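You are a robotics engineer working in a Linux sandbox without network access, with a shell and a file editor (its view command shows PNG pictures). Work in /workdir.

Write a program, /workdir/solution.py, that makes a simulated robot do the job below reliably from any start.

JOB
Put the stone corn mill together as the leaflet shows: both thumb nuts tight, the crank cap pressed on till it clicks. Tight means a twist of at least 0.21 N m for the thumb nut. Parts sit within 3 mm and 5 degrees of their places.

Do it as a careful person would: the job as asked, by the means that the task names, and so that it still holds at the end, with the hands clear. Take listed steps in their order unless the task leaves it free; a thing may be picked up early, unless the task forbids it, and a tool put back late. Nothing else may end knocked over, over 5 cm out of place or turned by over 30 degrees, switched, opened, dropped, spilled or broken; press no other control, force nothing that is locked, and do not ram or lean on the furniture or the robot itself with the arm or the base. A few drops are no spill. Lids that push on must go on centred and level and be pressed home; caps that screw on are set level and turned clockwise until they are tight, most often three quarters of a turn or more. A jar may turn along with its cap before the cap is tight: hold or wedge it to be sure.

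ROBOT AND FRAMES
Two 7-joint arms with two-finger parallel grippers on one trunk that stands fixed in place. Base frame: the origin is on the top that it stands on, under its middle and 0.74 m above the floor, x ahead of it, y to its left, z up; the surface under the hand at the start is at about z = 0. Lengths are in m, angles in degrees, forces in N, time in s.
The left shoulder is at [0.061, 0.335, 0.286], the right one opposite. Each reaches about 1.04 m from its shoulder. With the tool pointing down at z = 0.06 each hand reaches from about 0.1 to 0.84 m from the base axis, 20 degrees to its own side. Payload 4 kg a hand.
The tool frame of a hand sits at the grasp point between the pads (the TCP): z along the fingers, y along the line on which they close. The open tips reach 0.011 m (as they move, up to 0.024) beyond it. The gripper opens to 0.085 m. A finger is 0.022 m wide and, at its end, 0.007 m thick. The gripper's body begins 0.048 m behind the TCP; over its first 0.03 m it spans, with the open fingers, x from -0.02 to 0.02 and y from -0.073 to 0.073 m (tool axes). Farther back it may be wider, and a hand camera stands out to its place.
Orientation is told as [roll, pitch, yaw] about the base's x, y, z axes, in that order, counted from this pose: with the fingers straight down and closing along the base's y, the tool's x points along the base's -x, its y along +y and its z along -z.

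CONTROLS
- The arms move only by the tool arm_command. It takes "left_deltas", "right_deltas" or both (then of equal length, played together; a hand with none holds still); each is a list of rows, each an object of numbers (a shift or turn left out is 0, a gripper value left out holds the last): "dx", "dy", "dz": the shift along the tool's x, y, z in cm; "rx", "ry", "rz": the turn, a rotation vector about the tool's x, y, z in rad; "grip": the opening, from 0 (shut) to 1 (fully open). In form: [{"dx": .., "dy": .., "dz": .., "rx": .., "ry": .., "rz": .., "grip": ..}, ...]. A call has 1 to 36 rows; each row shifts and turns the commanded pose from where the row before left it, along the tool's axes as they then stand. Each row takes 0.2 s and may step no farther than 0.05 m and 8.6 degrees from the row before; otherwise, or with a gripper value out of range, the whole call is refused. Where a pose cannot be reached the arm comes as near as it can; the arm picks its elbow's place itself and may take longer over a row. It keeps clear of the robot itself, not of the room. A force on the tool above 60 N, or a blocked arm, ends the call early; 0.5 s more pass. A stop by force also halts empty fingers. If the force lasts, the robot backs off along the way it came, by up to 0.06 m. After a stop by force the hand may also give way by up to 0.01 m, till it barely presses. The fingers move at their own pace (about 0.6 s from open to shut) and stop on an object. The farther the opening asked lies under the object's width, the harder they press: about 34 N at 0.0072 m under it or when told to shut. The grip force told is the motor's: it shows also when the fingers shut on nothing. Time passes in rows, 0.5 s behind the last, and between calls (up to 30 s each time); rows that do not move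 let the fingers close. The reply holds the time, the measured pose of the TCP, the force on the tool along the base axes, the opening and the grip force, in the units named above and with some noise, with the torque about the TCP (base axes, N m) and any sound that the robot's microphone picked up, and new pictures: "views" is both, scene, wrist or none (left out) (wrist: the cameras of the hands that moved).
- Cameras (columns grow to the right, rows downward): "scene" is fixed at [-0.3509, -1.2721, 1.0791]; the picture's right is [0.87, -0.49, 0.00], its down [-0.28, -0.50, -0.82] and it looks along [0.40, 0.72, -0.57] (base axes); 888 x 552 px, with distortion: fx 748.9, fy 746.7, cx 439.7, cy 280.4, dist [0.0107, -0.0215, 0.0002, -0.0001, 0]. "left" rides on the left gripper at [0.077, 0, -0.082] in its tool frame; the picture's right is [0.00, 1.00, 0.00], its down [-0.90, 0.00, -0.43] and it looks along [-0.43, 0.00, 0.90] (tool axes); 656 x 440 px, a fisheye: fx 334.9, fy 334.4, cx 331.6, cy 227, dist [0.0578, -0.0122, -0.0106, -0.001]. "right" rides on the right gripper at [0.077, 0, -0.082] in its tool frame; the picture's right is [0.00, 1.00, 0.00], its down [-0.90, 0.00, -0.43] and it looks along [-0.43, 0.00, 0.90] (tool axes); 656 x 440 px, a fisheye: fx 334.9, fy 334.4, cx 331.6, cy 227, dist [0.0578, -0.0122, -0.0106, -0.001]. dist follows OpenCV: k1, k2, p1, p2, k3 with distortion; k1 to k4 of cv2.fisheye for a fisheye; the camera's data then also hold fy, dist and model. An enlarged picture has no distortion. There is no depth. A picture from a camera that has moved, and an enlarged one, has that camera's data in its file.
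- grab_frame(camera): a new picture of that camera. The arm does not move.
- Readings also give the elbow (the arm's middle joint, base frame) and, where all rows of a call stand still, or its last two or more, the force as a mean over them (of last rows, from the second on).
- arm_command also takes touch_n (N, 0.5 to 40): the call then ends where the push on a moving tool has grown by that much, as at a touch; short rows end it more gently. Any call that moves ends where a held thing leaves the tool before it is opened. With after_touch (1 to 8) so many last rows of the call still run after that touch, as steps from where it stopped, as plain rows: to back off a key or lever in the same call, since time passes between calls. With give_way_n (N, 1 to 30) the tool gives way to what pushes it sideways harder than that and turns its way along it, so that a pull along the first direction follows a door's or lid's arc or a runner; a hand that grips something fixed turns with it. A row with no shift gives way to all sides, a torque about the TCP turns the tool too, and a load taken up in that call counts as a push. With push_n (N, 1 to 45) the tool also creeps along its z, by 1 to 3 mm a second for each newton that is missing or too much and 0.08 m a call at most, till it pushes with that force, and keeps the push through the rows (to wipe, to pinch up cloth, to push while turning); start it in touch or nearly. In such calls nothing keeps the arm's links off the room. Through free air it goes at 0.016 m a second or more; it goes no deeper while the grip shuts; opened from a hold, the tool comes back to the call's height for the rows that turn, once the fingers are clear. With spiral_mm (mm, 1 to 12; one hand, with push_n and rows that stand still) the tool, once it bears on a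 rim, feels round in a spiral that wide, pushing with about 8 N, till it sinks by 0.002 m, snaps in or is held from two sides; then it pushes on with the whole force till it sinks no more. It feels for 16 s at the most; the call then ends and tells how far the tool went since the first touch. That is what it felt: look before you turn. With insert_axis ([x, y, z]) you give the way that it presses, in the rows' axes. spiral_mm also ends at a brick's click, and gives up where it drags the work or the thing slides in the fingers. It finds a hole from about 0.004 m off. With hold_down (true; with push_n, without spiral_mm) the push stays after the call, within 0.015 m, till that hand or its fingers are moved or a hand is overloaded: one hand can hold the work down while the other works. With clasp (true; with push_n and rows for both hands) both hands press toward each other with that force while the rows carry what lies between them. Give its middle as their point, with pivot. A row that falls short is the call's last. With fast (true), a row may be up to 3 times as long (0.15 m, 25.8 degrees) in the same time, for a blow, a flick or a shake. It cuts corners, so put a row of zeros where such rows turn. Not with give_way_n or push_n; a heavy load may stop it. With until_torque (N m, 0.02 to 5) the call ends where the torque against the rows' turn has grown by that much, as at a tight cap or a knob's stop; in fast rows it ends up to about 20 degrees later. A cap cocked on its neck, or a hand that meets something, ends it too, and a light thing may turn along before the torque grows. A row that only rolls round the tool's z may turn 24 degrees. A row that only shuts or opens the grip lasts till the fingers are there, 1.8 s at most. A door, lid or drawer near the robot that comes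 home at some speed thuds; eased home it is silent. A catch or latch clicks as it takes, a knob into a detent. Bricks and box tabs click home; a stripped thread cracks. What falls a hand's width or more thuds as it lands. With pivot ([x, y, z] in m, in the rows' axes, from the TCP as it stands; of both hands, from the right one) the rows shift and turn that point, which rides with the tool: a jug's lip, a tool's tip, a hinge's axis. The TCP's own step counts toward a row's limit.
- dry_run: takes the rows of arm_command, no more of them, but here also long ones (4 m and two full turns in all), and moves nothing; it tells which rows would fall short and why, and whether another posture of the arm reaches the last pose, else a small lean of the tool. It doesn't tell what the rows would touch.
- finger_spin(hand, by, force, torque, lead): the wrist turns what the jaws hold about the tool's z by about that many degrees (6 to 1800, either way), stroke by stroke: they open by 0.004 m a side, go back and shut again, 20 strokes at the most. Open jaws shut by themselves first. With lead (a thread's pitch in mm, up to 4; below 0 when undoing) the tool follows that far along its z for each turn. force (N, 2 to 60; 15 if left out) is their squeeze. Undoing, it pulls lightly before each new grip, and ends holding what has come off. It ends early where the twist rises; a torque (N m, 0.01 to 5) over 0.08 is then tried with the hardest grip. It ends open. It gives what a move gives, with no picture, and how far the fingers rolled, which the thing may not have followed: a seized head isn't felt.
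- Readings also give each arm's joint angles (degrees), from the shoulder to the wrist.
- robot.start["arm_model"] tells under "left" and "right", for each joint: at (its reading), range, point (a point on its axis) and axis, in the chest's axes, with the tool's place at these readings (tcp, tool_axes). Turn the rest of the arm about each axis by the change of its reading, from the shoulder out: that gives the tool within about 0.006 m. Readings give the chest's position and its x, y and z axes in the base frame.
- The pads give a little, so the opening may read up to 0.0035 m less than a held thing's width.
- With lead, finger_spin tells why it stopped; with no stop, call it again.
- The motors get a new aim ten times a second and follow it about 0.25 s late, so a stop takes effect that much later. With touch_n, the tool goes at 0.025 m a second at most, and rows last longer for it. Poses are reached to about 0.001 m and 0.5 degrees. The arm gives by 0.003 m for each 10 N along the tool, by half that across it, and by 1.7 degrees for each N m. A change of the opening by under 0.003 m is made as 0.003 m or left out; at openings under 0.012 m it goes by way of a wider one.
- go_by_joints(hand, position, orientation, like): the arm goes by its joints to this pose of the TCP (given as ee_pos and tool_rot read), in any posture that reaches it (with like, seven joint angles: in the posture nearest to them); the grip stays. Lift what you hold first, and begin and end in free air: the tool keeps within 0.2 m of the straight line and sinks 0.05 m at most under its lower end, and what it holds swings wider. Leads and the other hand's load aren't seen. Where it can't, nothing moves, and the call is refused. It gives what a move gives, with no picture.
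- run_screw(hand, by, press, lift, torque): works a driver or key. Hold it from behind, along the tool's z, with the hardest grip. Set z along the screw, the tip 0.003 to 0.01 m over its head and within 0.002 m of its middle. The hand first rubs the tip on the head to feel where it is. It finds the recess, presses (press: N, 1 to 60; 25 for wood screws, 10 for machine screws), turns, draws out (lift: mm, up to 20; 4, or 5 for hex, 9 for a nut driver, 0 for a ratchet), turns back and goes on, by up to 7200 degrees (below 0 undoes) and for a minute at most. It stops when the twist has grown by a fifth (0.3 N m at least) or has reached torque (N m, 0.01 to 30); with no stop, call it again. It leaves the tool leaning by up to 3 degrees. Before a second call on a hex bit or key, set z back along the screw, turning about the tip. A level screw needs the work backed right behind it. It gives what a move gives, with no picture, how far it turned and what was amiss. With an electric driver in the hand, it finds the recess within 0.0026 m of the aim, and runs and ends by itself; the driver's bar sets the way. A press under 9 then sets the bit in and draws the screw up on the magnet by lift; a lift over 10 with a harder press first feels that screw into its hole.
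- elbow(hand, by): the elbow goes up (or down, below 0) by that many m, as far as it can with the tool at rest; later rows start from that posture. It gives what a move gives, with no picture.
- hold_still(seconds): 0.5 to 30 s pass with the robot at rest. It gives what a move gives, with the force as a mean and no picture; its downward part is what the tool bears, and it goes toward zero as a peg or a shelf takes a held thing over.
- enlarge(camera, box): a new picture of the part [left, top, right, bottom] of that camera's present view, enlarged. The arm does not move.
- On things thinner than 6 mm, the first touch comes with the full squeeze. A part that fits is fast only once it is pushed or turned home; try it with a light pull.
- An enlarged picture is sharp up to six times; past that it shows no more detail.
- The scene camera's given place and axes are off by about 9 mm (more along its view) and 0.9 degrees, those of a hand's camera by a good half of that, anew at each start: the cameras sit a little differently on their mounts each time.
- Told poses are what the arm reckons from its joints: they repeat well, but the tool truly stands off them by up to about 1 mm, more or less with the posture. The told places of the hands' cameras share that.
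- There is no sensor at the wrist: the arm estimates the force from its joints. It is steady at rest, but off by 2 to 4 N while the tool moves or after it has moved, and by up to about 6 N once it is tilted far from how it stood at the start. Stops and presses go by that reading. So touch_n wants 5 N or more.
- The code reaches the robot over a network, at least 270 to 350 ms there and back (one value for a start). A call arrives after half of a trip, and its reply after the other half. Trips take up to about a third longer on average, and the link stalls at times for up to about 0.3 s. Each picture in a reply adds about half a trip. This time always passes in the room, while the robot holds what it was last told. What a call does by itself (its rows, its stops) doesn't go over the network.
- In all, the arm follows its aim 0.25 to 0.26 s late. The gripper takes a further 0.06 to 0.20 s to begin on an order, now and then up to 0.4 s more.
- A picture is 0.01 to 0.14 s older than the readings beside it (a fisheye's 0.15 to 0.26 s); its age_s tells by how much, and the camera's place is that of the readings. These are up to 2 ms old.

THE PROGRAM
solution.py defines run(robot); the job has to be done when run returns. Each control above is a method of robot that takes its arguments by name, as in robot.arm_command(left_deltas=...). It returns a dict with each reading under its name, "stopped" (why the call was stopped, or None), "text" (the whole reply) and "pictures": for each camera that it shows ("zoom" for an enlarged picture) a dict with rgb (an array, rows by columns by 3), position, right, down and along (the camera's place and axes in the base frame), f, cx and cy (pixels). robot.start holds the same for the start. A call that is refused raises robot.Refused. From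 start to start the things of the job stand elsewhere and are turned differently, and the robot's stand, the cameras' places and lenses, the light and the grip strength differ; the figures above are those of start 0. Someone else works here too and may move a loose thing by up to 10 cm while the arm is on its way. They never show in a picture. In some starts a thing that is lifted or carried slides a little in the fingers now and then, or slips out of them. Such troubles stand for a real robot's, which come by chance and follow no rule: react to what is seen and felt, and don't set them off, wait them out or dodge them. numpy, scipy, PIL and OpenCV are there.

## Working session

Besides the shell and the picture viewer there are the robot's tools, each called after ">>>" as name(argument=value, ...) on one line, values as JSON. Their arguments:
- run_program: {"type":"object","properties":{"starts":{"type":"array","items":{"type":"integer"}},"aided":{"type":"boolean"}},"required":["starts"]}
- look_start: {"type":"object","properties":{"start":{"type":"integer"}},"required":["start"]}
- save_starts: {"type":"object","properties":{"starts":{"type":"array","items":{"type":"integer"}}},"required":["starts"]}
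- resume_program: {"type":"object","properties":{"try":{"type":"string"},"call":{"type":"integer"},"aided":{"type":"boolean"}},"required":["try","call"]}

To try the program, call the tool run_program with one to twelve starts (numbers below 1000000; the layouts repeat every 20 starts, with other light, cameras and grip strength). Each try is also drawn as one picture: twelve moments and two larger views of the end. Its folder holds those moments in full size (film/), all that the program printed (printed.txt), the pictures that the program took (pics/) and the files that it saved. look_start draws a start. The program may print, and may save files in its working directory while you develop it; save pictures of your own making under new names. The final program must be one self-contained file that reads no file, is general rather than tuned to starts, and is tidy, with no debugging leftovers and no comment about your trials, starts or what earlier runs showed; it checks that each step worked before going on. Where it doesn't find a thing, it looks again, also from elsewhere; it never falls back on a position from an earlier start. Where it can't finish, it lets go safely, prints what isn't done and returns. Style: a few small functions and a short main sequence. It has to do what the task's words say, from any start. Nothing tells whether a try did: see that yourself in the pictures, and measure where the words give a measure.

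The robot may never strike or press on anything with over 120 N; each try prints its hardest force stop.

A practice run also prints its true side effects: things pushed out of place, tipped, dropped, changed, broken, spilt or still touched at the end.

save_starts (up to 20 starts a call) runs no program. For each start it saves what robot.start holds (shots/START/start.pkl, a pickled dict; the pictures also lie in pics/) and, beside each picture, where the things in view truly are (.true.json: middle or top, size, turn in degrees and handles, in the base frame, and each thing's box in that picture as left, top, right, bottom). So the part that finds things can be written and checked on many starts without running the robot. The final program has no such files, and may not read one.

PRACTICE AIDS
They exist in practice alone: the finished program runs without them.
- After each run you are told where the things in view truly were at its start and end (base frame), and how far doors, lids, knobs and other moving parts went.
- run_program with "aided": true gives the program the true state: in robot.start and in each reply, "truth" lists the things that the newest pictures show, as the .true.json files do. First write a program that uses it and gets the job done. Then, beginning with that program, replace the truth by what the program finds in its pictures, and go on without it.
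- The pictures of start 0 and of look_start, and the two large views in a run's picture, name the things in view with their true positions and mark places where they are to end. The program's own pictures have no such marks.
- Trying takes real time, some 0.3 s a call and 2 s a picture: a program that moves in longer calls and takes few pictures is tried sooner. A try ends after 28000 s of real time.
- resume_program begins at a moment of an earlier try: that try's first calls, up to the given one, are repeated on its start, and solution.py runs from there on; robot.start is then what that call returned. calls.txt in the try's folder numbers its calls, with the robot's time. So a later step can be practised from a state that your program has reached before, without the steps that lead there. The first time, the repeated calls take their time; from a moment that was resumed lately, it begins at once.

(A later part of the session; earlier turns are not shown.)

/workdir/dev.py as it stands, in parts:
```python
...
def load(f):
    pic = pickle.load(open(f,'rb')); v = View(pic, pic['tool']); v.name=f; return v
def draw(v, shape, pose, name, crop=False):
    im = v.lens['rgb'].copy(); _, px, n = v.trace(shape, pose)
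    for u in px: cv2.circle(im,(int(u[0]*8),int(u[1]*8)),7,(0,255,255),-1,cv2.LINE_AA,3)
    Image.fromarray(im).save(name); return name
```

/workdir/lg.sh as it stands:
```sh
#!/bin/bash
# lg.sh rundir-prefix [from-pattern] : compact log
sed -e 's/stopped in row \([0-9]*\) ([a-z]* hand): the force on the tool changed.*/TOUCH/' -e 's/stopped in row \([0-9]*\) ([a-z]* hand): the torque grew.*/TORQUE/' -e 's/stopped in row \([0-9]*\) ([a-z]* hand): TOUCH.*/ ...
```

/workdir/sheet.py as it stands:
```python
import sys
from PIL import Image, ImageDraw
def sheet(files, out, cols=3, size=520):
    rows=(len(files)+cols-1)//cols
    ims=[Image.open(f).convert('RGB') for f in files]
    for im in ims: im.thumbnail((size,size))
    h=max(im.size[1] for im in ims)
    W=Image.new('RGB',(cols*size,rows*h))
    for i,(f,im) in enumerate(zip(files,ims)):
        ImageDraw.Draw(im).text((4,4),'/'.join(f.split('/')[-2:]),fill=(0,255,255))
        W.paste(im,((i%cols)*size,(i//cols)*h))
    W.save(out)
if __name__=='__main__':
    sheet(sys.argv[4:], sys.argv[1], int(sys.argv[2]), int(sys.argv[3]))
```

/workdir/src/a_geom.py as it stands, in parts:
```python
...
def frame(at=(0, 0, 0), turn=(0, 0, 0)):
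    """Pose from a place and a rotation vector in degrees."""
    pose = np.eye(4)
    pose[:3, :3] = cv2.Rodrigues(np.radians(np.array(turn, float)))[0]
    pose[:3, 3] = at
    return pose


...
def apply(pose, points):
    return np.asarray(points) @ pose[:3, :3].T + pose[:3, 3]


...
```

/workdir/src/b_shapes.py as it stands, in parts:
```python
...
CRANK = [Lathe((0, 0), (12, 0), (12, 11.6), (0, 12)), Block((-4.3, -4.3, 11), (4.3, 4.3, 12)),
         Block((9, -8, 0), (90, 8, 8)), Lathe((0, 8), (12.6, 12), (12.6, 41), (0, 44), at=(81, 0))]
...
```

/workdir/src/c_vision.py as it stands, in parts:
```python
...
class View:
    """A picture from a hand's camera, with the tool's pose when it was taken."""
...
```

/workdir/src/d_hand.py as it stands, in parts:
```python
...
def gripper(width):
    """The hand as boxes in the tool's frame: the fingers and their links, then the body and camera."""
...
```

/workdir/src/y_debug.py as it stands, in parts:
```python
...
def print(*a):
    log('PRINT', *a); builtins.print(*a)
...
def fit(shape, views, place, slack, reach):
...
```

```bash
cd /workdir && W=230 ./lg.sh 014_start41 | tail -32; echo; W=230 ./lg.sh 014_start43 | tail -22
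```

```text
#247 t675 l {'grip': 39.0} p[321.8,7.1,158.9] d[-0.1,0.0,0.0] F[1,-1,2] w38.9  
#248 t677 l  p[321.7,7.1,205.8] d[-0.1,0.0,0.4] F[1,0,2] w38.9  
    (o249) [true-seen [0.0,-0.9,-0.8] tilt 0 yaw -147]    seated 0.69 [-0.0,0.05,0.77] [-0.09,-0.09,0.0]
    ===== thumb nut 9.0
== state 249 after call 249
#250 t682 l  p[399.0,275.9,340.4] d[-1.0,0.5,0.4] F[-1,1,2] w38.9  
#251 t684 r {'grip': 39.0} p[401.4,-525.9,339.4] d[0.1,-0.1,-0.1] F[0,-2,-2] w38.9  
#252 t688 r  p[323.3,-408.2,103.5] d[-0.7,-0.2,-0.3] F[0,-2,-1] w38.9  
    (o253) [true-seen [0.3,-0.6,0.5] tilt 0 yaw -74]    locate 0.72 [-0.26,-0.45] 0.01
#254 t690 r  p[323.5,-408.2,103.7] d[-0.2,0.2,0.2] F[1,-2,-1] w38.9  
#255 t693 r {'touch_n': 10} p[324.2,-408.2,41.5] d[0.5,0.2,-0.3] F[1,-2,0] w38.9  
#256 t695 r {'grip': 0.0} p[324.4,-408.3,41.9] d[0.5,0.1,0.2] F[1,-2,0] w27.8  
#257 t696 r  p[323.7,-408.2,61.4] d[-0.4,0.1,-0.4] F[0,-1,-1] w27.8  
#258 t698 r  p[323.2,-408.1,204.8] d[1.3,-222.4,0.9] F[0,-2,-1] w0.0 stopped in row 6 (right hand): the held thing left the tool; the commanded pose is now the measured one {'heard': 'thud'}
PRINT the right arm did not arrive (stopped in row 6 (right hand): the held thing left the tool; the commanded pose is now the measured one)
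PRINT not done: the right arm did not arrive (stopped in row 6 (right hand): the held thing left the tool; the commanded pose is now the measured one)
END masa pan [0.322,-0.091,0.045] yaw -170.0 tilt 0
END mill spindle [0.322,-0.09,0.115] yaw -88.0 tilt 0
END lower millstone [0.322,-0.09,0.083] yaw -25.0 tilt 0
END upper millstone [0.321,-0.09,0.104] yaw -120.0 tilt 0
END feed worm [0.322,-0.089,0.129] yaw 87.0 tilt 0
END spacer sleeve [0.321,-0.186,0.104] yaw -127.0 tilt 0
END spacer sleeve [0.322,0.006,0.104] yaw -51.0 tilt 0
END mill hopper [0.322,-0.09,0.145] yaw 90.0 tilt 0
END mill crank [0.282,-0.346,0.034] yaw -90.0 tilt 0
END thumb nut [0.322,0.006,0.136] yaw -147.0 tilt 0
END thumb nut [0.33,-0.395,0.021] yaw -90.0 tilt 0
END crank cap [0.208,0.007,0.02] yaw -153.0 tilt 0
END red salsa jar [0.202,-0.585,0.036] yaw -100.0 tilt 0
END green salsa jar [0.222,-0.675,0.036] yaw -98.0 tilt 0
END mill foot [0.322,-0.09,0.078] yaw -90.0 tilt 0
END white parts board [0.322,-0.09,0.024] yaw -90.0 tilt 0

#269 t717 r  p[363.9,-350.3,103.9] d[0.3,0.3,-0.1] F[0,1,0] w38.9  
#270 t720 r {'touch_n': 10} p[363.0,-350.7,41.5] d[-0.6,-0.1,-0.3] F[0,1,2] w38.9  
#271 t722 r {'grip': 0.0} p[363.0,-350.6,41.8] d[-0.4,0.0,0.1] F[0,1,1] w28.0  
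#272 t724 r  p[363.2,-350.1,62.3] d[-0.1,0.5,0.6] F[-1,0,-1] w0.0 stopped in row 4 (right hand): the held thing left the tool; the commanded pose is now the measured one 
PRINT the right arm did not arrive (stopped in row 4 (right hand): the held thing left the tool; the commanded pose is now the measured one)
PRINT not done: the right arm did not arrive (stopped in row 4 (right hand): the held thing left the tool; the commanded pose is now the measured one)
END masa pan [0.322,0.01,0.045] yaw -147.0 tilt 0
END mill spindle [0.322,0.01,0.115] yaw -90.0 tilt 0
END lower millstone [0.323,0.01,0.083] yaw 143.0 tilt 0
END upper millstone [0.322,0.009,0.104] yaw -60.0 tilt 0
END feed worm [0.322,0.01,0.129] yaw 55.0 tilt 0
END spacer sleeve [0.322,0.107,0.104] yaw -22.0 tilt 0
END spacer sleeve [0.322,-0.086,0.104] yaw 118.0 tilt 0
END mill hopper [0.322,0.01,0.145] yaw -90.0 tilt 0
END mill crank [0.238,-0.259,0.034] yaw -170.0 tilt 0
END thumb nut [0.365,-0.35,0.021] yaw -101.0 tilt 0
END thumb nut [0.322,0.106,0.136] yaw -164.0 tilt 0
END crank cap [0.207,-0.002,0.02] yaw -109.0 tilt 0
END red salsa jar [0.202,-0.485,0.036] yaw -100.0 tilt 0
END green salsa jar [0.222,-0.575,0.036] yaw -98.0 tilt 0
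END masa flour box [0.242,-0.68,0.038] yaw -7.0 tilt 0
END mill leaflet [0.612,-0.078,0.133] yaw -87.0 tilt 0
```

```bash
cd /workdir && for s in 40 41 43; do echo == $s; ./lg.sh 014_start$s "thumb nut 8" | grep -E "grip': 0.0|=====" | awk '{print $1,$3,$(NF)}' | tr '\n' ' ' | cut -c1-900; echo; done; cat runs/014_start41/printed.txt | tail; ls runs/014_start41 | head -30; ls runs/014_start41/film
```

```text
== 40
===== nut 8.0 #203 r w27.6 #212 r w27.6 #216 r w27.6 #221 r w27.6 #225 r w27.6 #229 r w27.2 #233 r w26.8 #237 r w26.8 #241 r w26.8 #245 r w26.8 #249 r w26.8 #253 r w26.8 #257 r w26.8 ===== nut 9.0 #269 r w27.6 #282 r w27.6 #291 r w27.6 #295 r w27.6 #299 r w27.6 #303 r w27.6 #307 r w27.6 #311 r w27.6 #315 r w27.6 #319 r w27.6 #323 r w27.6 #327 r w27.6 #331 r w27.6 #335 r w27.6 #339 r w26.8 #342 r w26.8 ===== 10.0 10.0 #353 r w22.8 ===== 11.0 11.0 #370 l w22.0 

== 41
===== nut 8.0 #190 l w26.3 #199 l w26.3 #203 l w26.3 #207 l w26.3 #211 l w26.3 #215 l w26.6 #219 l w26.3 #223 l w26.3 #227 l w26.3 #231 l w26.3 #235 l w26.3 #239 l w26.3 #243 l w26.3 ===== nut 9.0 #256 r w27.8 

== 43
===== nut 8.0 #180 r w27.7 #193 r w28.0 #202 r w28.0 #206 r w27.7 #210 r w27.7 #214 r w27.7 #218 r w27.7 #222 r w27.7 #226 r w27.7 #230 r w27.7 #234 r w27.7 #238 r w27.7 #242 r w27.7 #246 r w27.7 ===== nut 9.0 #258 r w26.9 #271 r w28.0 

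the right arm did not arrive (stopped in row 6 (right hand): the held thing left the tool; the commanded pose is now the measured one)
not done: the right arm did not arrive (stopped in row 6 (right hand): the held thing left the tool; the commanded pose is now the measured one)
calls.txt
f007.pkl
f010.pkl
f014.pkl
f017.pkl
f021.pkl
f024.pkl
f027.pkl
f031.pkl
f034.pkl
f038.pkl
f057.pkl
f063.pkl
f068.pkl
f072.pkl
f078.pkl
f083.pkl
f087.pkl
f093.pkl
f099.pkl
f104.pkl
f110.pkl
f116.pkl
f119.pkl
f125.pkl
f130.pkl
f135.pkl
f141.pkl
f146.pkl
f150.pkl
00_0s.png
01_30s.png
02_64s.png
03_87s.png
04_119s.png
05_167s.png
06_226s.png
07_289s.png
08_368s.png
09_456s.png
10_599s.png
11_699s.png
```

```bash
cd /workdir && W=260; sed -e 's/, /,/g' runs/014_start53/log.txt | awk '/lower stone 2/{f=1} f' | cut -c1-330 | head -24
```

```text
    ===== lower stone 2.0
== state 83 after call 83
#84 t202 l {'grip': 37.5} p[322.5,60.0,236.0] d[0.1,0.3,-0.1] F[-1,0,1] w38.0 q[34,15,-14,104,4,62,-19]  
#85 t208 l  p[283.4,427.7,238.5] d[-0.8,-4.5,132.6] F[1,-1,1] w38.0 q[-24,19,26,110,-21,86,-14] stopped in row 22 (left hand): the arm was blocked (forearm on something outside); the commanded pose is now the measured one {'the left forearm leant on something,up to 35 N': '','stops so far': 1}
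PRINT the left arm did not arrive (stopped in row 22 (left hand): the arm was blocked (forearm on something outside); the commanded pose is now the measured one)
#86 t209 l  p[281.4,423.9,249.4] d[-2.0,-3.8,-19.1] F[1,1,0] w38.0 q[-24,18,26,109,-20,89,-15] stopped in row 2 (left hand): the force on the tool passed its limit at 60 N (the readings are from after the stop); the commanded pose is now the mea {'the left forearm leant on something,up to 20 N': '','stops so far': '2,the hardest
#87 t210 r  p[401.0,-450.1,370.7] d[0.4,0.1,-0.0] F[-2,-1,-1] w85.1 q[-15,6,5,88,0,86,20]  {'the left forearm leant on something,up to 16 N': '','stops so far': '2,the hardest at 60 N'}
#88 t212 r  p[399.9,-450.1,339.7] d[-0.1,-0.0,-0.3] F[0,-2,-1] w85.1 q[-15,7,5,93,-1,80,20]  {'the left forearm leant on something,up to 16 N': '','stops so far': '2,the hardest at 60 N'}
#89 t214 l {'grip': 85.0} p[281.9,424.1,248.7] d[0.5,0.2,-0.7] F[0,0,0] w85.1 q[-24,18,26,109,-21,88,-15]  {'the left forearm leant on something,up to 17 N': '','stops so far': '2,the hardest at 60 N'}
#90 t216 l  p[281.5,423.0,281.8] d[-30.4,323.1,-10.2] F[1,2,0] w85.1 q[-24,15,27,106,-20,94,-18] stopped in row 3 (left hand): the arm was blocked; the commanded pose is now the measured one {'the left forearm leant on something,up to 31 N': '','stops so far': '3,the hardest at 60 N'}
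PRINT not done: the left arm did not arrive (stopped in row 3 (left hand): the arm was blocked; the commanded pose is now the measured one)
END masa pan [0.323,0.06,0.045] yaw -161.0 tilt 0
END mill spindle [0.322,0.06,0.115] yaw -88.0 tilt 0
END lower millstone [0.281,0.424,0.029] yaw -74.0 tilt 0
END upper millstone [0.259,0.265,0.03] yaw -178.0 tilt 0
END feed worm [0.454,0.134,0.041] yaw -87.0 tilt 0
END spacer sleeve [0.329,-0.257,0.03] yaw -90.0 tilt 0
END spacer sleeve [0.202,-0.046,0.03] yaw 169.0 tilt 0
END mill hopper [0.412,-0.202,0.035] yaw -90.0 tilt 0
END mill crank [0.185,-0.291,0.034] yaw 28.0 tilt 0
END thumb nut [0.262,-0.124,0.021] yaw 106.0 tilt 0
END thumb nut [0.21,-0.142,0.021] yaw 173.0 tilt 0
END crank cap [0.198,0.013,0.02] yaw -38.0 tilt 0
END green salsa jar [0.222,-0.525,0.036] yaw -98.0 tilt 0
```

```bash
cd /workdir && ls runs/014_start53/film; grep -n "^85\|^ *85" runs/014_start53/calls.txt | cut -c1-300; python3 - <<'E'
import pickle, numpy as np
from scipy.spatial.transform import Rotation as R
s=pickle.load(open('shots/13/start.pkl','rb'))
m=s['arm_model']['left']; print(m.keys()); 
for k,v in m.items(): print(k, v)
print({k:v for k,v in s.items() if k.startswith('chest')})
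E
```

```text
00_0s.png
01_15s.png
02_35s.png
03_49s.png
04_68s.png
05_87s.png
06_99s.png
07_121s.png
08_148s.png
09_170s.png
10_207s.png
11_216s.png
85:85 207.5 s arm_command
dict_keys(['at', 'range', 'point', 'axis', 'slides', 'tcp', 'tool_axes'])
at [-59.9, 30.67, -87.89, 96.71, 30.92, 83.09, 148.23]
range [[-175.0, 175.0], [-126.0, 126.0], [-175.0, 175.0], [2.0, 145.0], [-175.0, 175.0], [-117.0, 117.0], [-175.0, 175.0]]
point [[0.06, 0.33, -0.1283], [0.0553, 0.3327, 0.0], [0.1037, 0.4287, 0.181], [0.1549, 0.5167, 0.3652], [0.3284, 0.4031, 0.3436], [0.4178, 0.3476, 0.331], [0.4179, 0.3474, 0.1635]]
axis [[0.0, 0.0, -1.0], [-0.8651, 0.5015, 0.0], [0.2559, 0.4414, 0.8601], [0.3992, 0.7621, -0.5098], [0.8445, -0.5221, -0.1191], [0.5259, 0.8506, 0.0004], [0.0012, -0.0003, -1.0]]
slides [False, False, False, False, False, False, False]
tcp [0.4181, 0.3474, 0.0215]
tool_axes [[-1.0, -0.0008, -0.0012], [-0.0008, 1.0, -0.0003], [0.0012, -0.0003, -1.0]]
{'chest position': [-0.0, -0.0, 0.286], 'chest axes': [[1.0, 0.0004, 0.0], [-0.0004, 1.0, 0.0], [0.0, 0.0, 1.0]]}
```

View /workdir/runs/014_start53/film/10_207s.png

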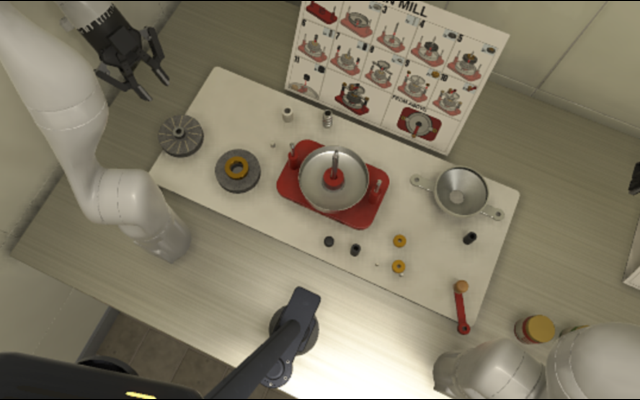

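```bash
cd /workdir && cat > fk.py <<'E'
import pickle, numpy as np
from scipy.spatial.transform import Rotation as R
S=pickle.load(open('shots/13/start.pkl','rb'))
def fk(side,q):
    m=S['arm_model'][side]; P=[np.array(p) for p in m['point']]+[np.array(m['tcp'])]; A=[np.array(a) for a in m['axis']]
    for i in range(7):
        r=R.from_rotvec(A[i]/np.linalg.norm(A[i])*np.radians(q[i]-m['at'][i]))
        for j in range(i+1,8): P[j]=P[i]+r.apply(P[j]-P[i])
        for j in range(i+1,7): A[j]=r.apply(A[j])
    return np.array(P)+(0,0,0.286)
if __name__=='__main__':
    np.set_printoptions(precision=3,suppress=True)
    print(fk('left',[-24,19,26,110,-21,86,-14]))
E
python3 fk.py; python3 - <<'E'
import json
for t in json.load(open('/workdir/shots/13/pics/000_scene.true.json')): print(t if isinstance(t,str) else {k:t[k] for k in t if k in('name','centre','size','yaw','top')})
E
```

```text
[[0.06  0.33  0.158]
 [0.058 0.335 0.286]
 [0.118 0.369 0.485]
 [0.185 0.392 0.683]
 [0.286 0.525 0.557]
 [0.335 0.594 0.494]
 [0.309 0.503 0.356]
 [0.288 0.427 0.238]]
time_s
things
```

```bash
cd /workdir && python3 - <<'E'
import json
for n in range(20):
    T=json.load(open(f'/workdir/shots/{n}/pics/000_scene.true.json'))['things']
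    f=[t for t in T if t['name']=='mill foot']
    print(n, f and f[0]['centre'], end=' | ')
print()
for t in T: print({k:t[k] for k in t if k in('name','centre','size','yaw','top')})
E
python3 sheet.py v/s4.png 2 900 shots/0/pics/000_scene.png shots/1/pics/000_scene.png shots/2/pics/000_scene.png shots/13/pics/000_scene.png
```

```text
0 [0.372, -0.04, 0.078] | 1 [0.322, -0.09, 0.078] | 2 [0.372, -0.04, 0.078] | 3 [0.322, 0.01, 0.078] | 4 [0.372, -0.04, 0.078] | 5 [0.372, -0.04, 0.078] | 6 [0.372, -0.04, 0.078] | 7 [0.372, -0.04, 0.078] | 8 [0.322, -0.09, 0.078] | 9 [0.372, -0.04, 0.078] | 10 [0.372, -0.04, 0.078] | 11 [0.372, 0.01, 0.078] | 12 [0.322, -0.04, 0.078] | 13 [0.322, 0.06, 0.078] | 14 [0.372, -0.04, 0.078] | 15 [0.322, 0.01, 0.078] | 16 [0.322, 0.01, 0.078] | 17 [0.372, -0.14, 0.078] | 18 [0.322, 0.01, 0.078] | 19 [0.372, 0.11, 0.078] | 
{'name': 'masa pan', 'centre': [0.436, 0.467, 0.027], 'size': [0.152, 0.152, 0.03], 'yaw': -90.0}
{'name': 'mill spindle', 'centre': [0.482, 0.275, 0.097], 'size': [0.012, 0.012, 0.169], 'yaw': -90.0}
{'name': 'lower millstone', 'centre': [0.258, 0.454, 0.029], 'size': [0.1, 0.1, 0.034], 'yaw': 51.0}
{'name': 'upper millstone', 'centre': [0.277, 0.29, 0.03], 'size': [0.1, 0.1, 0.035], 'yaw': -90.0}
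{'name': 'feed worm', 'centre': [0.535, 0.25, 0.041], 'size': [0.023, 0.023, 0.058], 'yaw': 66.0}
{'name': 'spacer sleeve', 'centre': [0.31, -0.259, 0.03], 'size': [0.02, 0.02, 0.036], 'yaw': 86.0}
{'name': 'spacer sleeve', 'centre': [0.27, 0.079, 0.03], 'size': [0.02, 0.02, 0.036], 'yaw': -180.0}
{'name': 'mill hopper', 'centre': [0.462, -0.152, 0.035], 'size': [0.22, 0.116, 0.046], 'yaw': -90.0}
{'name': 'mill crank', 'centre': [0.33, -0.146, 0.034], 'size': [0.106, 0.026, 0.044], 'yaw': -161.0}
{'name': 'thumb nut', 'centre': [0.313, -0.048, 0.021], 'size': [0.028, 0.027, 0.017], 'yaw': -21.0}
{'name': 'thumb nut', 'centre': [0.24, -0.001, 0.021], 'size': [0.028, 0.027, 0.017], 'yaw': 56.0}
{'name': 'crank cap', 'centre': [0.231, 0.116, 0.02], 'size': [0.022, 0.022, 0.016], 'yaw': 11.0}
{'name': 'mill foot', 'centre': [0.372, 0.11, 0.078], 'size': [0.23, 0.15, 0.132], 'yaw': -90.0}
{'name': 'white parts board', 'centre': [0.372, 0.11, 0.024], 'size': [0.78, 0.33, 0.047], 'yaw': -90.0}
{'name': 'mill leaflet', 'centre': [0.669, 0.127, 0.133], 'size': [0.42, 0.193, 0.265], 'yaw': -88.0}
```

View /workdir/v/s4.png

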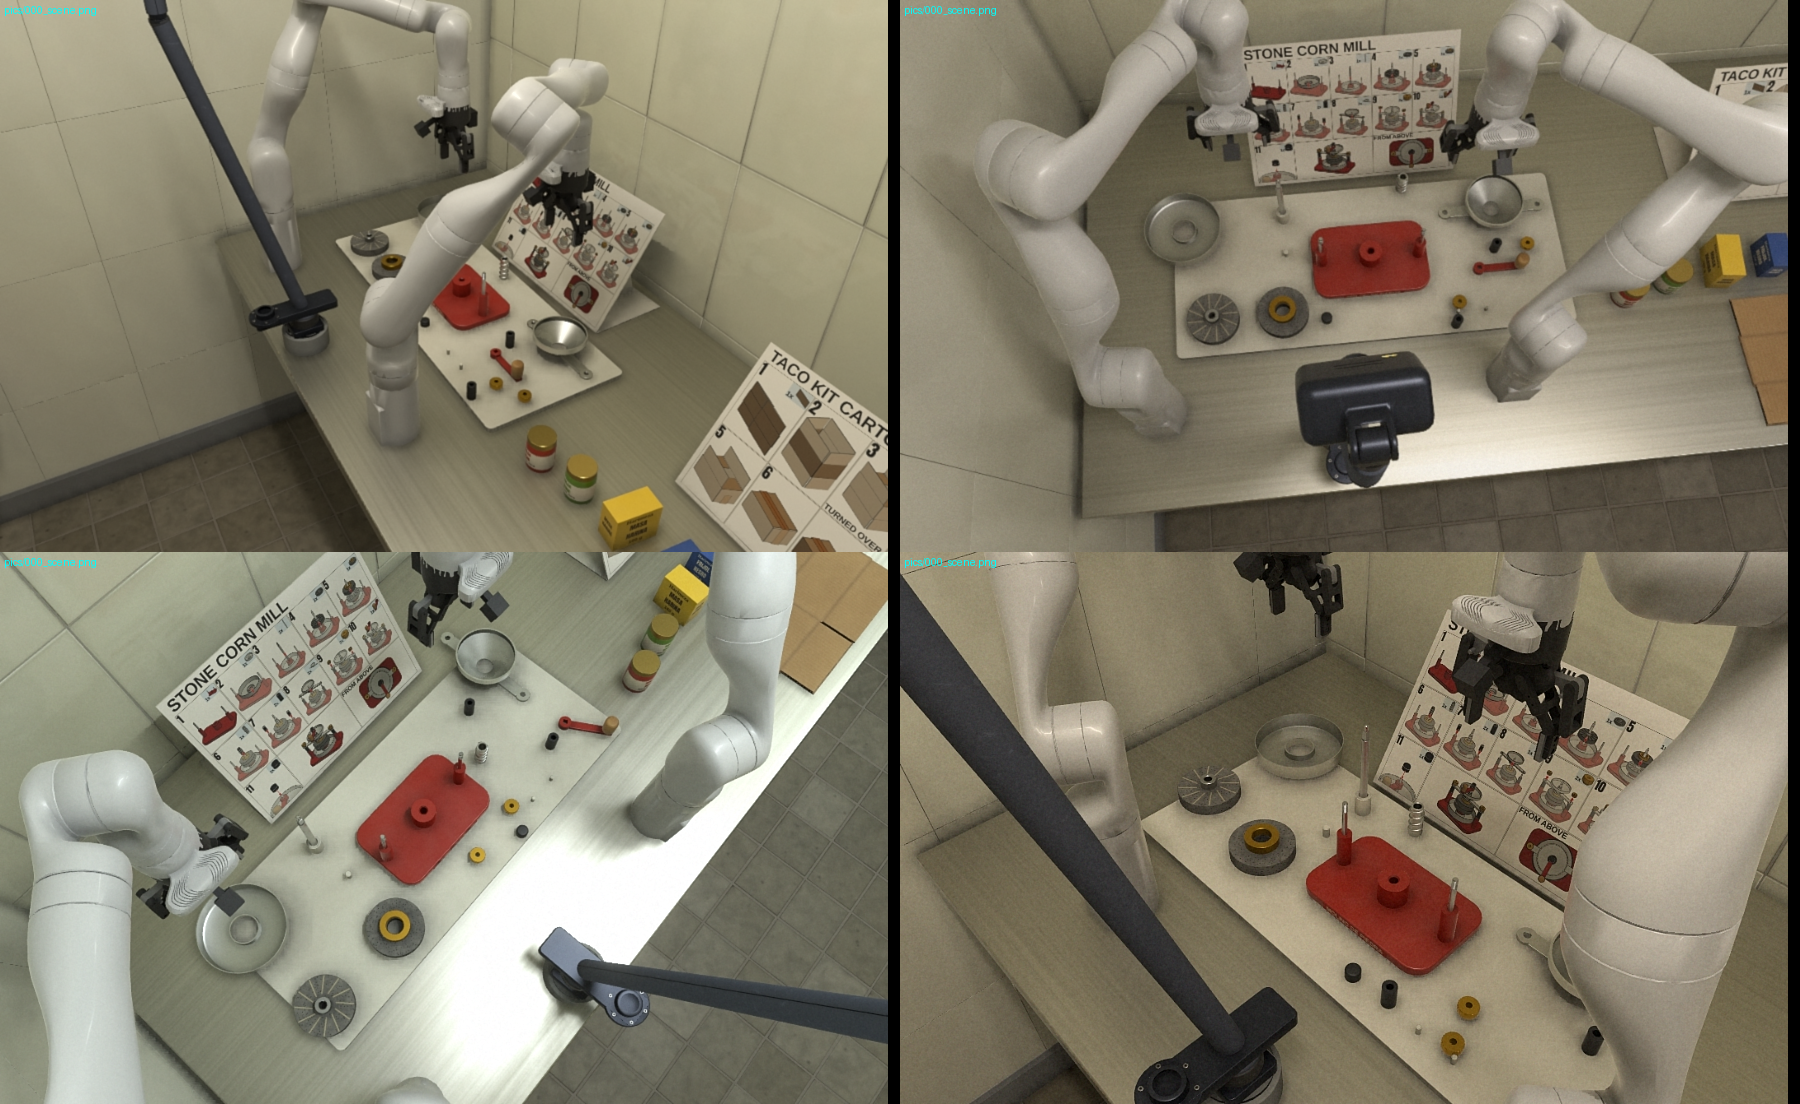

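```bash
cd /workdir && W=200 ./lg.sh 014_start40 '^#336' | sed -n 1,62p | cut -c1-150; for d in runs/008* runs/009* runs/01[0-2]*; do echo $d $(grep -h -E "END mill crank|END crank cap" $d/log.txt $d/printed.txt 2>/dev/null | tr '\n' ' '); done
```

```text
#336 t937 r {'until_torque': 0.35} p[372.4,-136.3,158.2] d[0.1,-0.4,1.0] F[-2,-1,1] w26.8 TORQUE
    stroke 0.19 [0.19,-0.28,0.68]
#337 t938 r  p[372.4,-136.3,158.2] d[0.0,0.0,0.0] F[-1,-1,1] w26.8  
#338 t940 r {'grip': 36.0} p[372.4,-136.3,158.2] d[0.0,0.0,0.0] F[-1,0,1] w36.0  
    twist 0.09 -0.03
#339 t941 r {'grip': 0.0} p[372.5,-136.3,158.2] d[0.1,-0.0,0.0] F[-1,-1,2] w26.8  
#340 t943 r  p[372.5,-136.3,158.2] d[0.1,-0.0,0.0] F[0,-1,0] w26.4  
#341 t944 r {'grip': 36.0} p[372.5,-136.3,158.2] d[0.0,0.0,0.0] F[0,0,0] w36.0  
    twist 0.12 -0.05
#342 t946 r {'grip': 0.0} p[372.5,-136.3,158.2] d[0.0,0.0,0.0] F[0,0,0] w26.8  
#343 t947 r  p[372.5,-136.3,158.2] d[0.0,0.0,0.0] F[1,-1,1] w26.8  
#344 t949 r {'grip': 36.0} p[372.5,-136.3,158.2] d[0.0,0.0,0.0] F[1,-1,1] w36.0  
    twist 0.29 -0.04
#345 t950 r {'grip': 39.0} p[372.5,-136.3,158.2] d[0.0,0.0,0.0] F[0,-1,1] w38.8  
#346 t952 r  p[372.0,-136.4,204.3] d[-0.5,-0.1,-0.4] F[-1,0,-1] w38.8  
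    (o347) [true-seen [-0.3,-0.2,-0.2] tilt 0 yaw -149]    seated 0.73 [0.08,0.12,0.25] [-0.25,0.14,-0.0]
    ===== crank 10.0
== state 347 after call 347
#348 t953 r {'grip': 36.0} p[371.9,-136.5,205.1] d[-0.4,-0.2,0.5] F[-1,0,-1] w36.0  
#349 t958 r  p[331.1,-253.7,110.0] d[-0.9,0.3,0.0] F[-1,-1,0] w36.0  
    (o350) [true-seen [0.1,-0.9,0.0] tilt 0 yaw -90]    locate 0.75 [1.15,-0.14] 0.06
#351 t959 r  p[331.7,-254.7,110.0] d[-0.2,0.4,0.0] F[-1,0,0] w36.0  
#352 t963 r {'touch_n': 10} p[331.7,-255.8,37.0] d[-0.2,-0.7,-0.5] F[0,0,1] w36.0  
#353 t965 r {'grip': 0.0} p[331.9,-255.3,37.4] d[0.1,0.1,0.1] F[0,0,1] w22.8  
#354 t966 r  p[331.8,-255.2,57.2] d[-0.0,0.1,-0.1] F[-1,0,-2] w22.8  
#355 t972 r  p[371.6,-39.0,253.9] d[-0.6,0.9,-0.5] F[-1,-1,-1] w22.8  
    (o356) [true-seen [-0.4,0.2,0.8] tilt 0 yaw -179]    in hand 0.56 [-0.3,-0.17,0.09] [-0.01,0.32,-0.03]
    (o357) [true-seen [0.0,-0.4,0.5] tilt 0 yaw -86]    locate 0.66 [-0.41,1.42] 2.49
#358 t974 r  p[372.5,-38.5,228.0] d[0.3,0.2,-0.5] F[-1,-2,0] w22.8  
#359 t978 r {'touch_n': 7} p[372.6,-38.0,199.2] d[0.3,0.6,5.4] F[-2,0,0] w22.8 TOUCH
    above -0.29
#360 t979 r  p[372.1,-39.7,199.3] d[-0.5,0.4,0.1] F[-1,2,-1] w22.8  
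#361 t981 r {'grip': 36.0} p[372.2,-40.2,199.3] d[-0.3,-0.2,0.1] F[-1,0,0] w36.0  
#362 t982 r  p[372.6,-41.1,255.0] d[0.4,-0.9,0.7] F[0,0,-1] w36.0  
    (o363) [true-seen [-4.4,-0.2,-7.1] tilt 5 yaw -178]    seated 0.41 [0.02,-0.1,3.15] [0.17,0.01,-0.14]
PRINT the crank does not show on its seat
    ===== cap 11.0
== state 363 after call 363
#364 t989 r  p[399.6,-500.5,338.8] d[-0.4,-0.8,-1.2] F[0,0,0] w36.0  
#365 t990 l {'grip': 34.0} p[400.0,300.5,339.5] d[0.0,0.0,-0.4] F[1,-2,-1] w33.5  
#366 t996 l  p[250.8,-86.2,104.4] d[-1.2,-0.2,0.3] F[1,-1,0] w33.5  
    (o367) [true-seen [-0.6,-0.2,0.0] tilt 0 yaw -166]    locate 0.6 [-1.37,-0.8] 0.01
#368 t998 l  p[249.8,-86.4,104.6] d[-0.8,0.4,0.2] F[2,-1,0] w33.5  
#369 t1002 l {'touch_n': 10} p[250.3,-86.8,38.9] d[-0.3,0.0,-0.2] F[1,-1,1] w33.5  
#370 t1004 l {'grip': 0.0} p[250.4,-86.8,39.1] d[-0.1,0.0,0.1] F[1,-1,1] w22.0  
#371 t1005 l  p[250.3,-86.6,59.4] d[-0.2,0.2,0.4] F[1,-2,-1] w22.0  
#372 t1009 l  p[372.3,-39.3,255.9] d[0.1,-0.1,-0.2] F[1,-1,1] w22.0  
    (o373) [true-seen [0.0,-0.9,0.6] tilt 0 yaw -136]    in hand 0.45 [-0.45,0.07,0.44] [-0.02,0.19,0.0]
    (o374)    locate 0.65 [-2.15,1.15] 0.95
#375 t1012 l  p[370.0,-38.3,231.3] d[-0.4,0.1,0.8] F[1,-1,1] w22.0  
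#376 t1014 l {'touch_n': 7} p[370.5,-39.2,217.6] d[0.2,-0.9,7.6] F[0,-1,1] w22.0 TOUCH
    above 1.06
#377 t1017 l {'push_n': 16} p[371.5,-39.7,216.2] d[1.0,-0.5,-1.4] F[-1,1,16] w22.0  {'heard': 'snap'}
    TEXT ['heard: snap']
#378 t1018 l  p[372.8,-39.9,216.6] d[0.2,-0.4,0.4] F[-1,1,17] w22.0  
#379 t1020 l {'grip': 34.0} p[372.6,-39.6,216.6] d[-0.0,0.0,0.3] F[0,-1,0] w34.0  
#380 t1021 l  p[371.3,-39.0,247.2] d[-1.3,0.6,-9.4] F[0,-2,-1] w34.0  
    (o381) [true-seen [-3.1,0.3,-3.1] tilt 1 yaw -136]    seated 0.16 [-0.06,0.01,3.1] [-0.04,-0.08,-0.0]
PRINT the cap does not show on its seat
#382 t1027 l  p[400.2,300.3,340.2] d[0.2,-0.0,0.2] F[2,-2,0] w34.0  
END masa pan [0.372,-0.04,0.045] yaw 126.0 tilt 0
END mill spindle [0.371,-0.04,0.115] yaw -88.0 tilt 1
runs/008_start0
runs/009_start0
runs/010_start0
runs/011_start0
runs/012_start0
```

```bash
cd /workdir && python3 sheet.py v/s5.png 3 600 runs/014_start40/o356.jpg runs/014_start40/o357.jpg runs/014_start40/o363.jpg runs/014_start40/o373.jpg runs/014_start40/o374.jpg runs/014_start40/o381.jpg
```

```text
(no output)
```

View /workdir/v/s5.png

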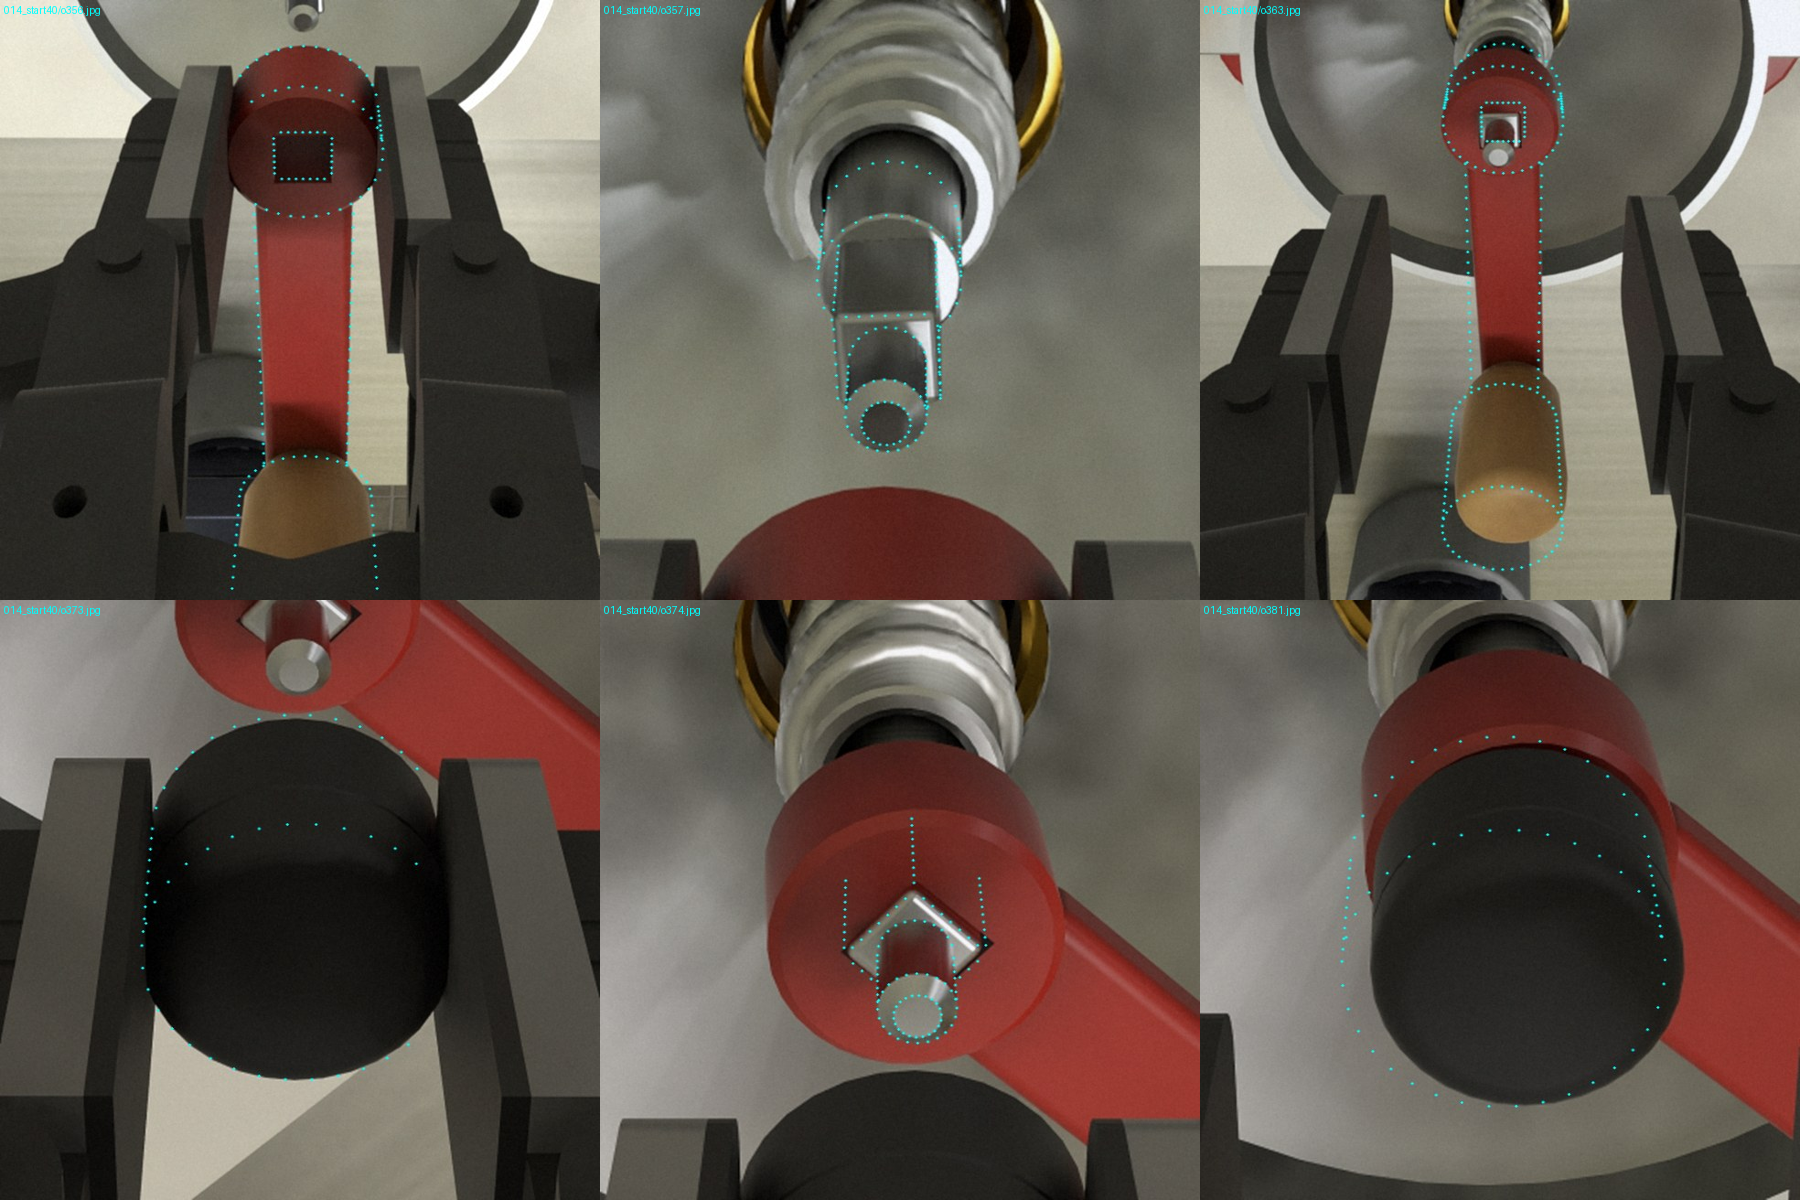

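```bash
cd /workdir && cat dev.py; cat > t6.py <<'E'
from dev import *
import glob, pickle, sys
np.set_printoptions(precision=1, suppress=True, linewidth=200)
def loadview(p):
    d=pickle.load(open(p,'rb')); return View(d,d['tool'],d['mount'],gripper(d['width'])[:7]), d
for run in sys.argv[1:]:
  for f in sorted(glob.glob(f'runs/{run}/f[0-9]*.pkl')):
    F=pickle.load(open(f,'rb'))
    if list(F['slack'])[:2]!=[0.0003,0.0003]: continue
    v,d=loadview(f.replace('/f','/v')); shape=globals()[F['shape'][0]]
    out=f"{F['shape'][0]:8s}"
    for slack in ([0.0003,0.0003,0.004,1,1,2],[0.001,0.001,0.003,1,3,3],[0.002,0.002,0.002,1,3,3]):
        vals,q=fit(shape,[v],lambda x,view:F['start']@frame(x[:3],x[3:]),slack,0.005)
        out+=f" | {q:.2f} {vals[:3]*1000} {vals[3:]}".ljust(46)
    print(out)
E
python3 t6.py 014_start40 014_start41
```

```text
import sys, glob, pickle, time
from PIL import Image
for f in sorted(glob.glob('/workdir/src/[a-f]_*.py')): exec(compile(open(f).read(), f, 'exec'))
np.set_printoptions(precision=3, suppress=True, linewidth=200)
from sheet import sheet
def load(f):
    pic = pickle.load(open(f,'rb')); v = View(pic, pic['tool']); v.name=f; return v
def draw(v, shape, pose, name, crop=False):
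    im = v.lens['rgb'].copy(); _, px, n = v.trace(shape, pose)
    for u in px: cv2.circle(im,(int(u[0]*8),int(u[1]*8)),7,(0,255,255),-1,cv2.LINE_AA,3)
    Image.fromarray(im).save(name); return name
PAN      | 0.65 [-0.1  0.4  0.4] [-0.2  0.2 -0. ]      | 0.63 [-0.   0.6  0.6] [ 0.   0.1 -0. ]      | 0.63 [-0.   0.6  0.6] [ 0.   0.1 -0. ]     
SPINDLE  | 0.70 [ 0.  0. -0.] [ 0.1  0.1 -0.6]         | 0.70 [0.1 0.  0.1] [ 0.1  0.1 -0.8]         | 0.73 [ 0.5 -0.2 -0. ] [ 0.  -0.1 -0.9]     
LOWER    | 0.36 [-0.2  0.1 -0.7] [-0.7 -1.3  0. ]      | 0.79 [-1.   1.2 -0. ] [-0.  0. -0.]         | 0.80 [-1.   1.3  0. ] [ 0.  0. -0.]        
UPPER    | 0.71 [ 0.2 -0.1 -0.8] [ 0.1  0.2 -0. ]      | 0.81 [ 0.7  0.1 -0.2] [ 0.  -0.1 -0. ]      | 0.82 [ 0.8  0.2 -0.2] [ 0.1 -0.1 -0. ]     
WORM     | 0.76 [ 0.   0.  -1.1] [-0.5 -0.3  0. ]      | 0.73 [-0.   0.4 -0.9] [-0.3 -0.2  0. ]      | 0.79 [-0.4  0.9 -0.4] [ 0.2  0.3 -0. ]     
SLEEVE   | 0.53 [0.  0.1 0.3] [-0.3  0.1  0. ]         | 0.60 [-0.3  0.4  0.7] [ 0.3  1.3 -0. ]      | 0.62 [-0.6  0.4  0.3] [ 0.2  1.2 -0. ]     
SLEEVE   | 0.73 [ 0.1 -0.  -1.1] [-0.   0.3 -0. ]      | 0.70 [ 0.5 -0.  -0.9] [-0.1 -0.2 -0. ]      | 0.73 [ 0.7 -0.  -0.6] [-0.1 -0.4 -0. ]     
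HOPPER   | 0.79 [ 0.   0.  -0.8] [-0.1  0.1 -0.3]      | 0.79 [ 0.1  0.1 -0.7] [-0.1  0.  -0.3]      | 0.80 [ 0.1  0.1 -0.7] [-0.   0.1 -0.3]     
NUT      | 0.67 [ 0.  -0.   0.2] [-0.   0.1 -0. ]      | 0.64 [ 0.1 -0.   0.3] [-0.  0. -0.]         | 0.64 [ 0.2 -0.   0.4] [-0.  -0.1 -0. ]     
NUT      | 0.74 [0.1 0.1 0.2] [-0.3  0.1 -0. ]         | 0.72 [0.1 0.2 0.3] [-0.1 -0.  -0. ]         | 0.73 [0.2 0.2 0.3] [-0.1 -0.  -0. ]        
CRANK    | 0.43 [ 0.  -0.1  3.3] [0.2 0.1 0. ]         | 0.45 [ 0.7 -0.4  3. ] [0.1 0.4 0.1]         | 0.47 [ 1.7 -0.6  0.9] [ 0.  -0.7  0.2]     
CAP      | 0.20 [-0.1  0.   3.3] [-0.  -0.1 -0. ]      | 0.42 [-1.4  0.   2.4] [-0.1 -1.  -0. ]      | 0.50 [-2.1  1.3  0.3] [-0.  -0.5 -0. ]     
PAN      | 0.53 [ 0.4 -0.1 -0.3] [ 0.3  0.6 -0. ]      | 0.63 [ 0.8 -0.5  0.5] [ 0. -0. -0.]         | 0.63 [ 0.9 -0.5  0.5] [ 0. -0. -0.]        
SPINDLE  | 0.70 [0.  0.  0.1] [-0.  -0.1  0.2]         | 0.70 [0.  0.  0.1] [ 0.  -0.1  0.3]         | 0.71 [0.1 0.1 0. ] [ 0.  -0.1  0.5]        
LOWER    | 0.26 [-0.1 -0.3  1.3] [ 1.6 -0.5  0. ]      | 0.82 [-0.9 -1.5  0.2] [ 0.1 -0.2  0. ]      | 0.82 [-1.  -1.6  0.1] [ 0.  -0.1  0. ]     
UPPER    | 0.82 [ 0.2  0.1 -0.3] [0.  0.2 0. ]         | 0.82 [ 0.4  0.1 -0.4] [0.1 0.1 0. ]         | 0.82 [ 0.4  0.1 -0.5] [0.1 0.1 0. ]        
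WORM     | 0.73 [ 0.   0.  -1.2] [-0.3  0.2 -0. ]      | 0.75 [ 0.3  0.2 -0.9] [-0.2  0.1  0. ]      | 0.75 [ 0.5  0.2 -0.4] [-0.2  0.1  0. ]     
SLEEVE   | 0.67 [ 0.1 -0.1 -1.6] [ 0.   0.2 -0. ]      | 0.79 [ 0.5 -0.2 -0.4] [ 0.2  0.3 -0. ]      | 0.80 [ 0.6 -0.3  0. ] [ 0.2  0.4 -0. ]     
SLEEVE   | 0.63 [ 0.1  0.1 -1.7] [-0.1  0.4 -0. ]      | 0.71 [ 0.7  0.1 -1.3] [-0.  -0.2 -0. ]      | 0.71 [ 0.9  0.1 -1. ] [-0.  -0.1  0. ]     
HOPPER   | 0.80 [ 0.2  0.  -0.3] [0.1 0.2 0.1]         | 0.81 [ 0.5 -0.1 -0.5] [ 0.  -0.   0.1]      | 0.81 [ 0.5 -0.1 -0.5] [ 0.  -0.1  0.2]     
NUT      | 0.69 [-0.   0.1  0.8] [-0.1 -0.1  0. ]      | 0.69 [-0.   0.1  0.7] [ 0.  -0.1  0. ]      | 0.67 [-0.1  0.2  0.6] [ 0.  -0.1 -0. ]     
```

```bash
cd /workdir && cat > t7.py <<'E'
from dev import *
np.set_printoptions(precision=2, suppress=True, linewidth=200)
def loadview(p):
    d=pickle.load(open(p,'rb')); return View(d,d['tool'],d['mount'],gripper(d['width'])[:7]), d
f='runs/014_start40/f363.pkl'; F=pickle.load(open(f,'rb')); v,d=loadview(f.replace('/f','/v'))
for droop in (0,2,3,4,5,6):
    st=F['start']@frame(turn=(0,droop,0))
    vals,q=fit(CRANK,[v],lambda x,view:st@frame(x[:3],x[3:]),[0.002,0.002,0.002,1,3,3],0.005)
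    print(droop,round(q,2),vals[:3]*1000,vals[3:]+(0,droop,0))
    if droop==4: draw(v,CRANK,st@frame(vals[:3],vals[3:]),'v/c4.png')
E
python3 t7.py
```

```text
0 0.47 [ 1.73 -0.62  0.9 ] [ 0.02 -0.72  0.16]
2 0.48 [ 1.64 -0.64  0.76] [0.01 2.23 0.16]
3 0.5 [ 1.61 -0.69  1.06] [-0.02  3.38  0.25]
4 0.58 [ 1.55 -0.71  1.1 ] [0.09 4.73 0.7 ]
5 0.63 [ 1.57 -0.77  1.05] [0.   4.92 1.47]
6 0.64 [ 1.42 -0.75  1.21] [0.   5.09 1.47]
```

View /workdir/start0/pics/000_scene.png

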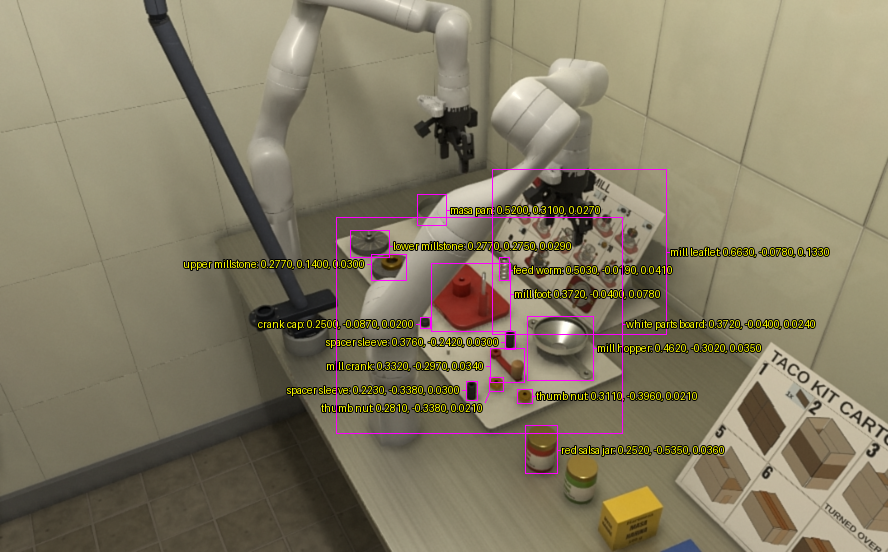

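```bash
cd /workdir && ls runs/014_start40 | grep -v -E "^[fov][0-9]|state_"; ls runs/*.* 2>/dev/null | head; cat runs/014_start40/calls.txt | tail -3
```

```text
calls.txt
film
film.png
log.txt
pics
printed.txt
solution.py
381 1021.5 s enlarge
382 1026.7 s arm_command
383 1027.0 s grab_frame
```

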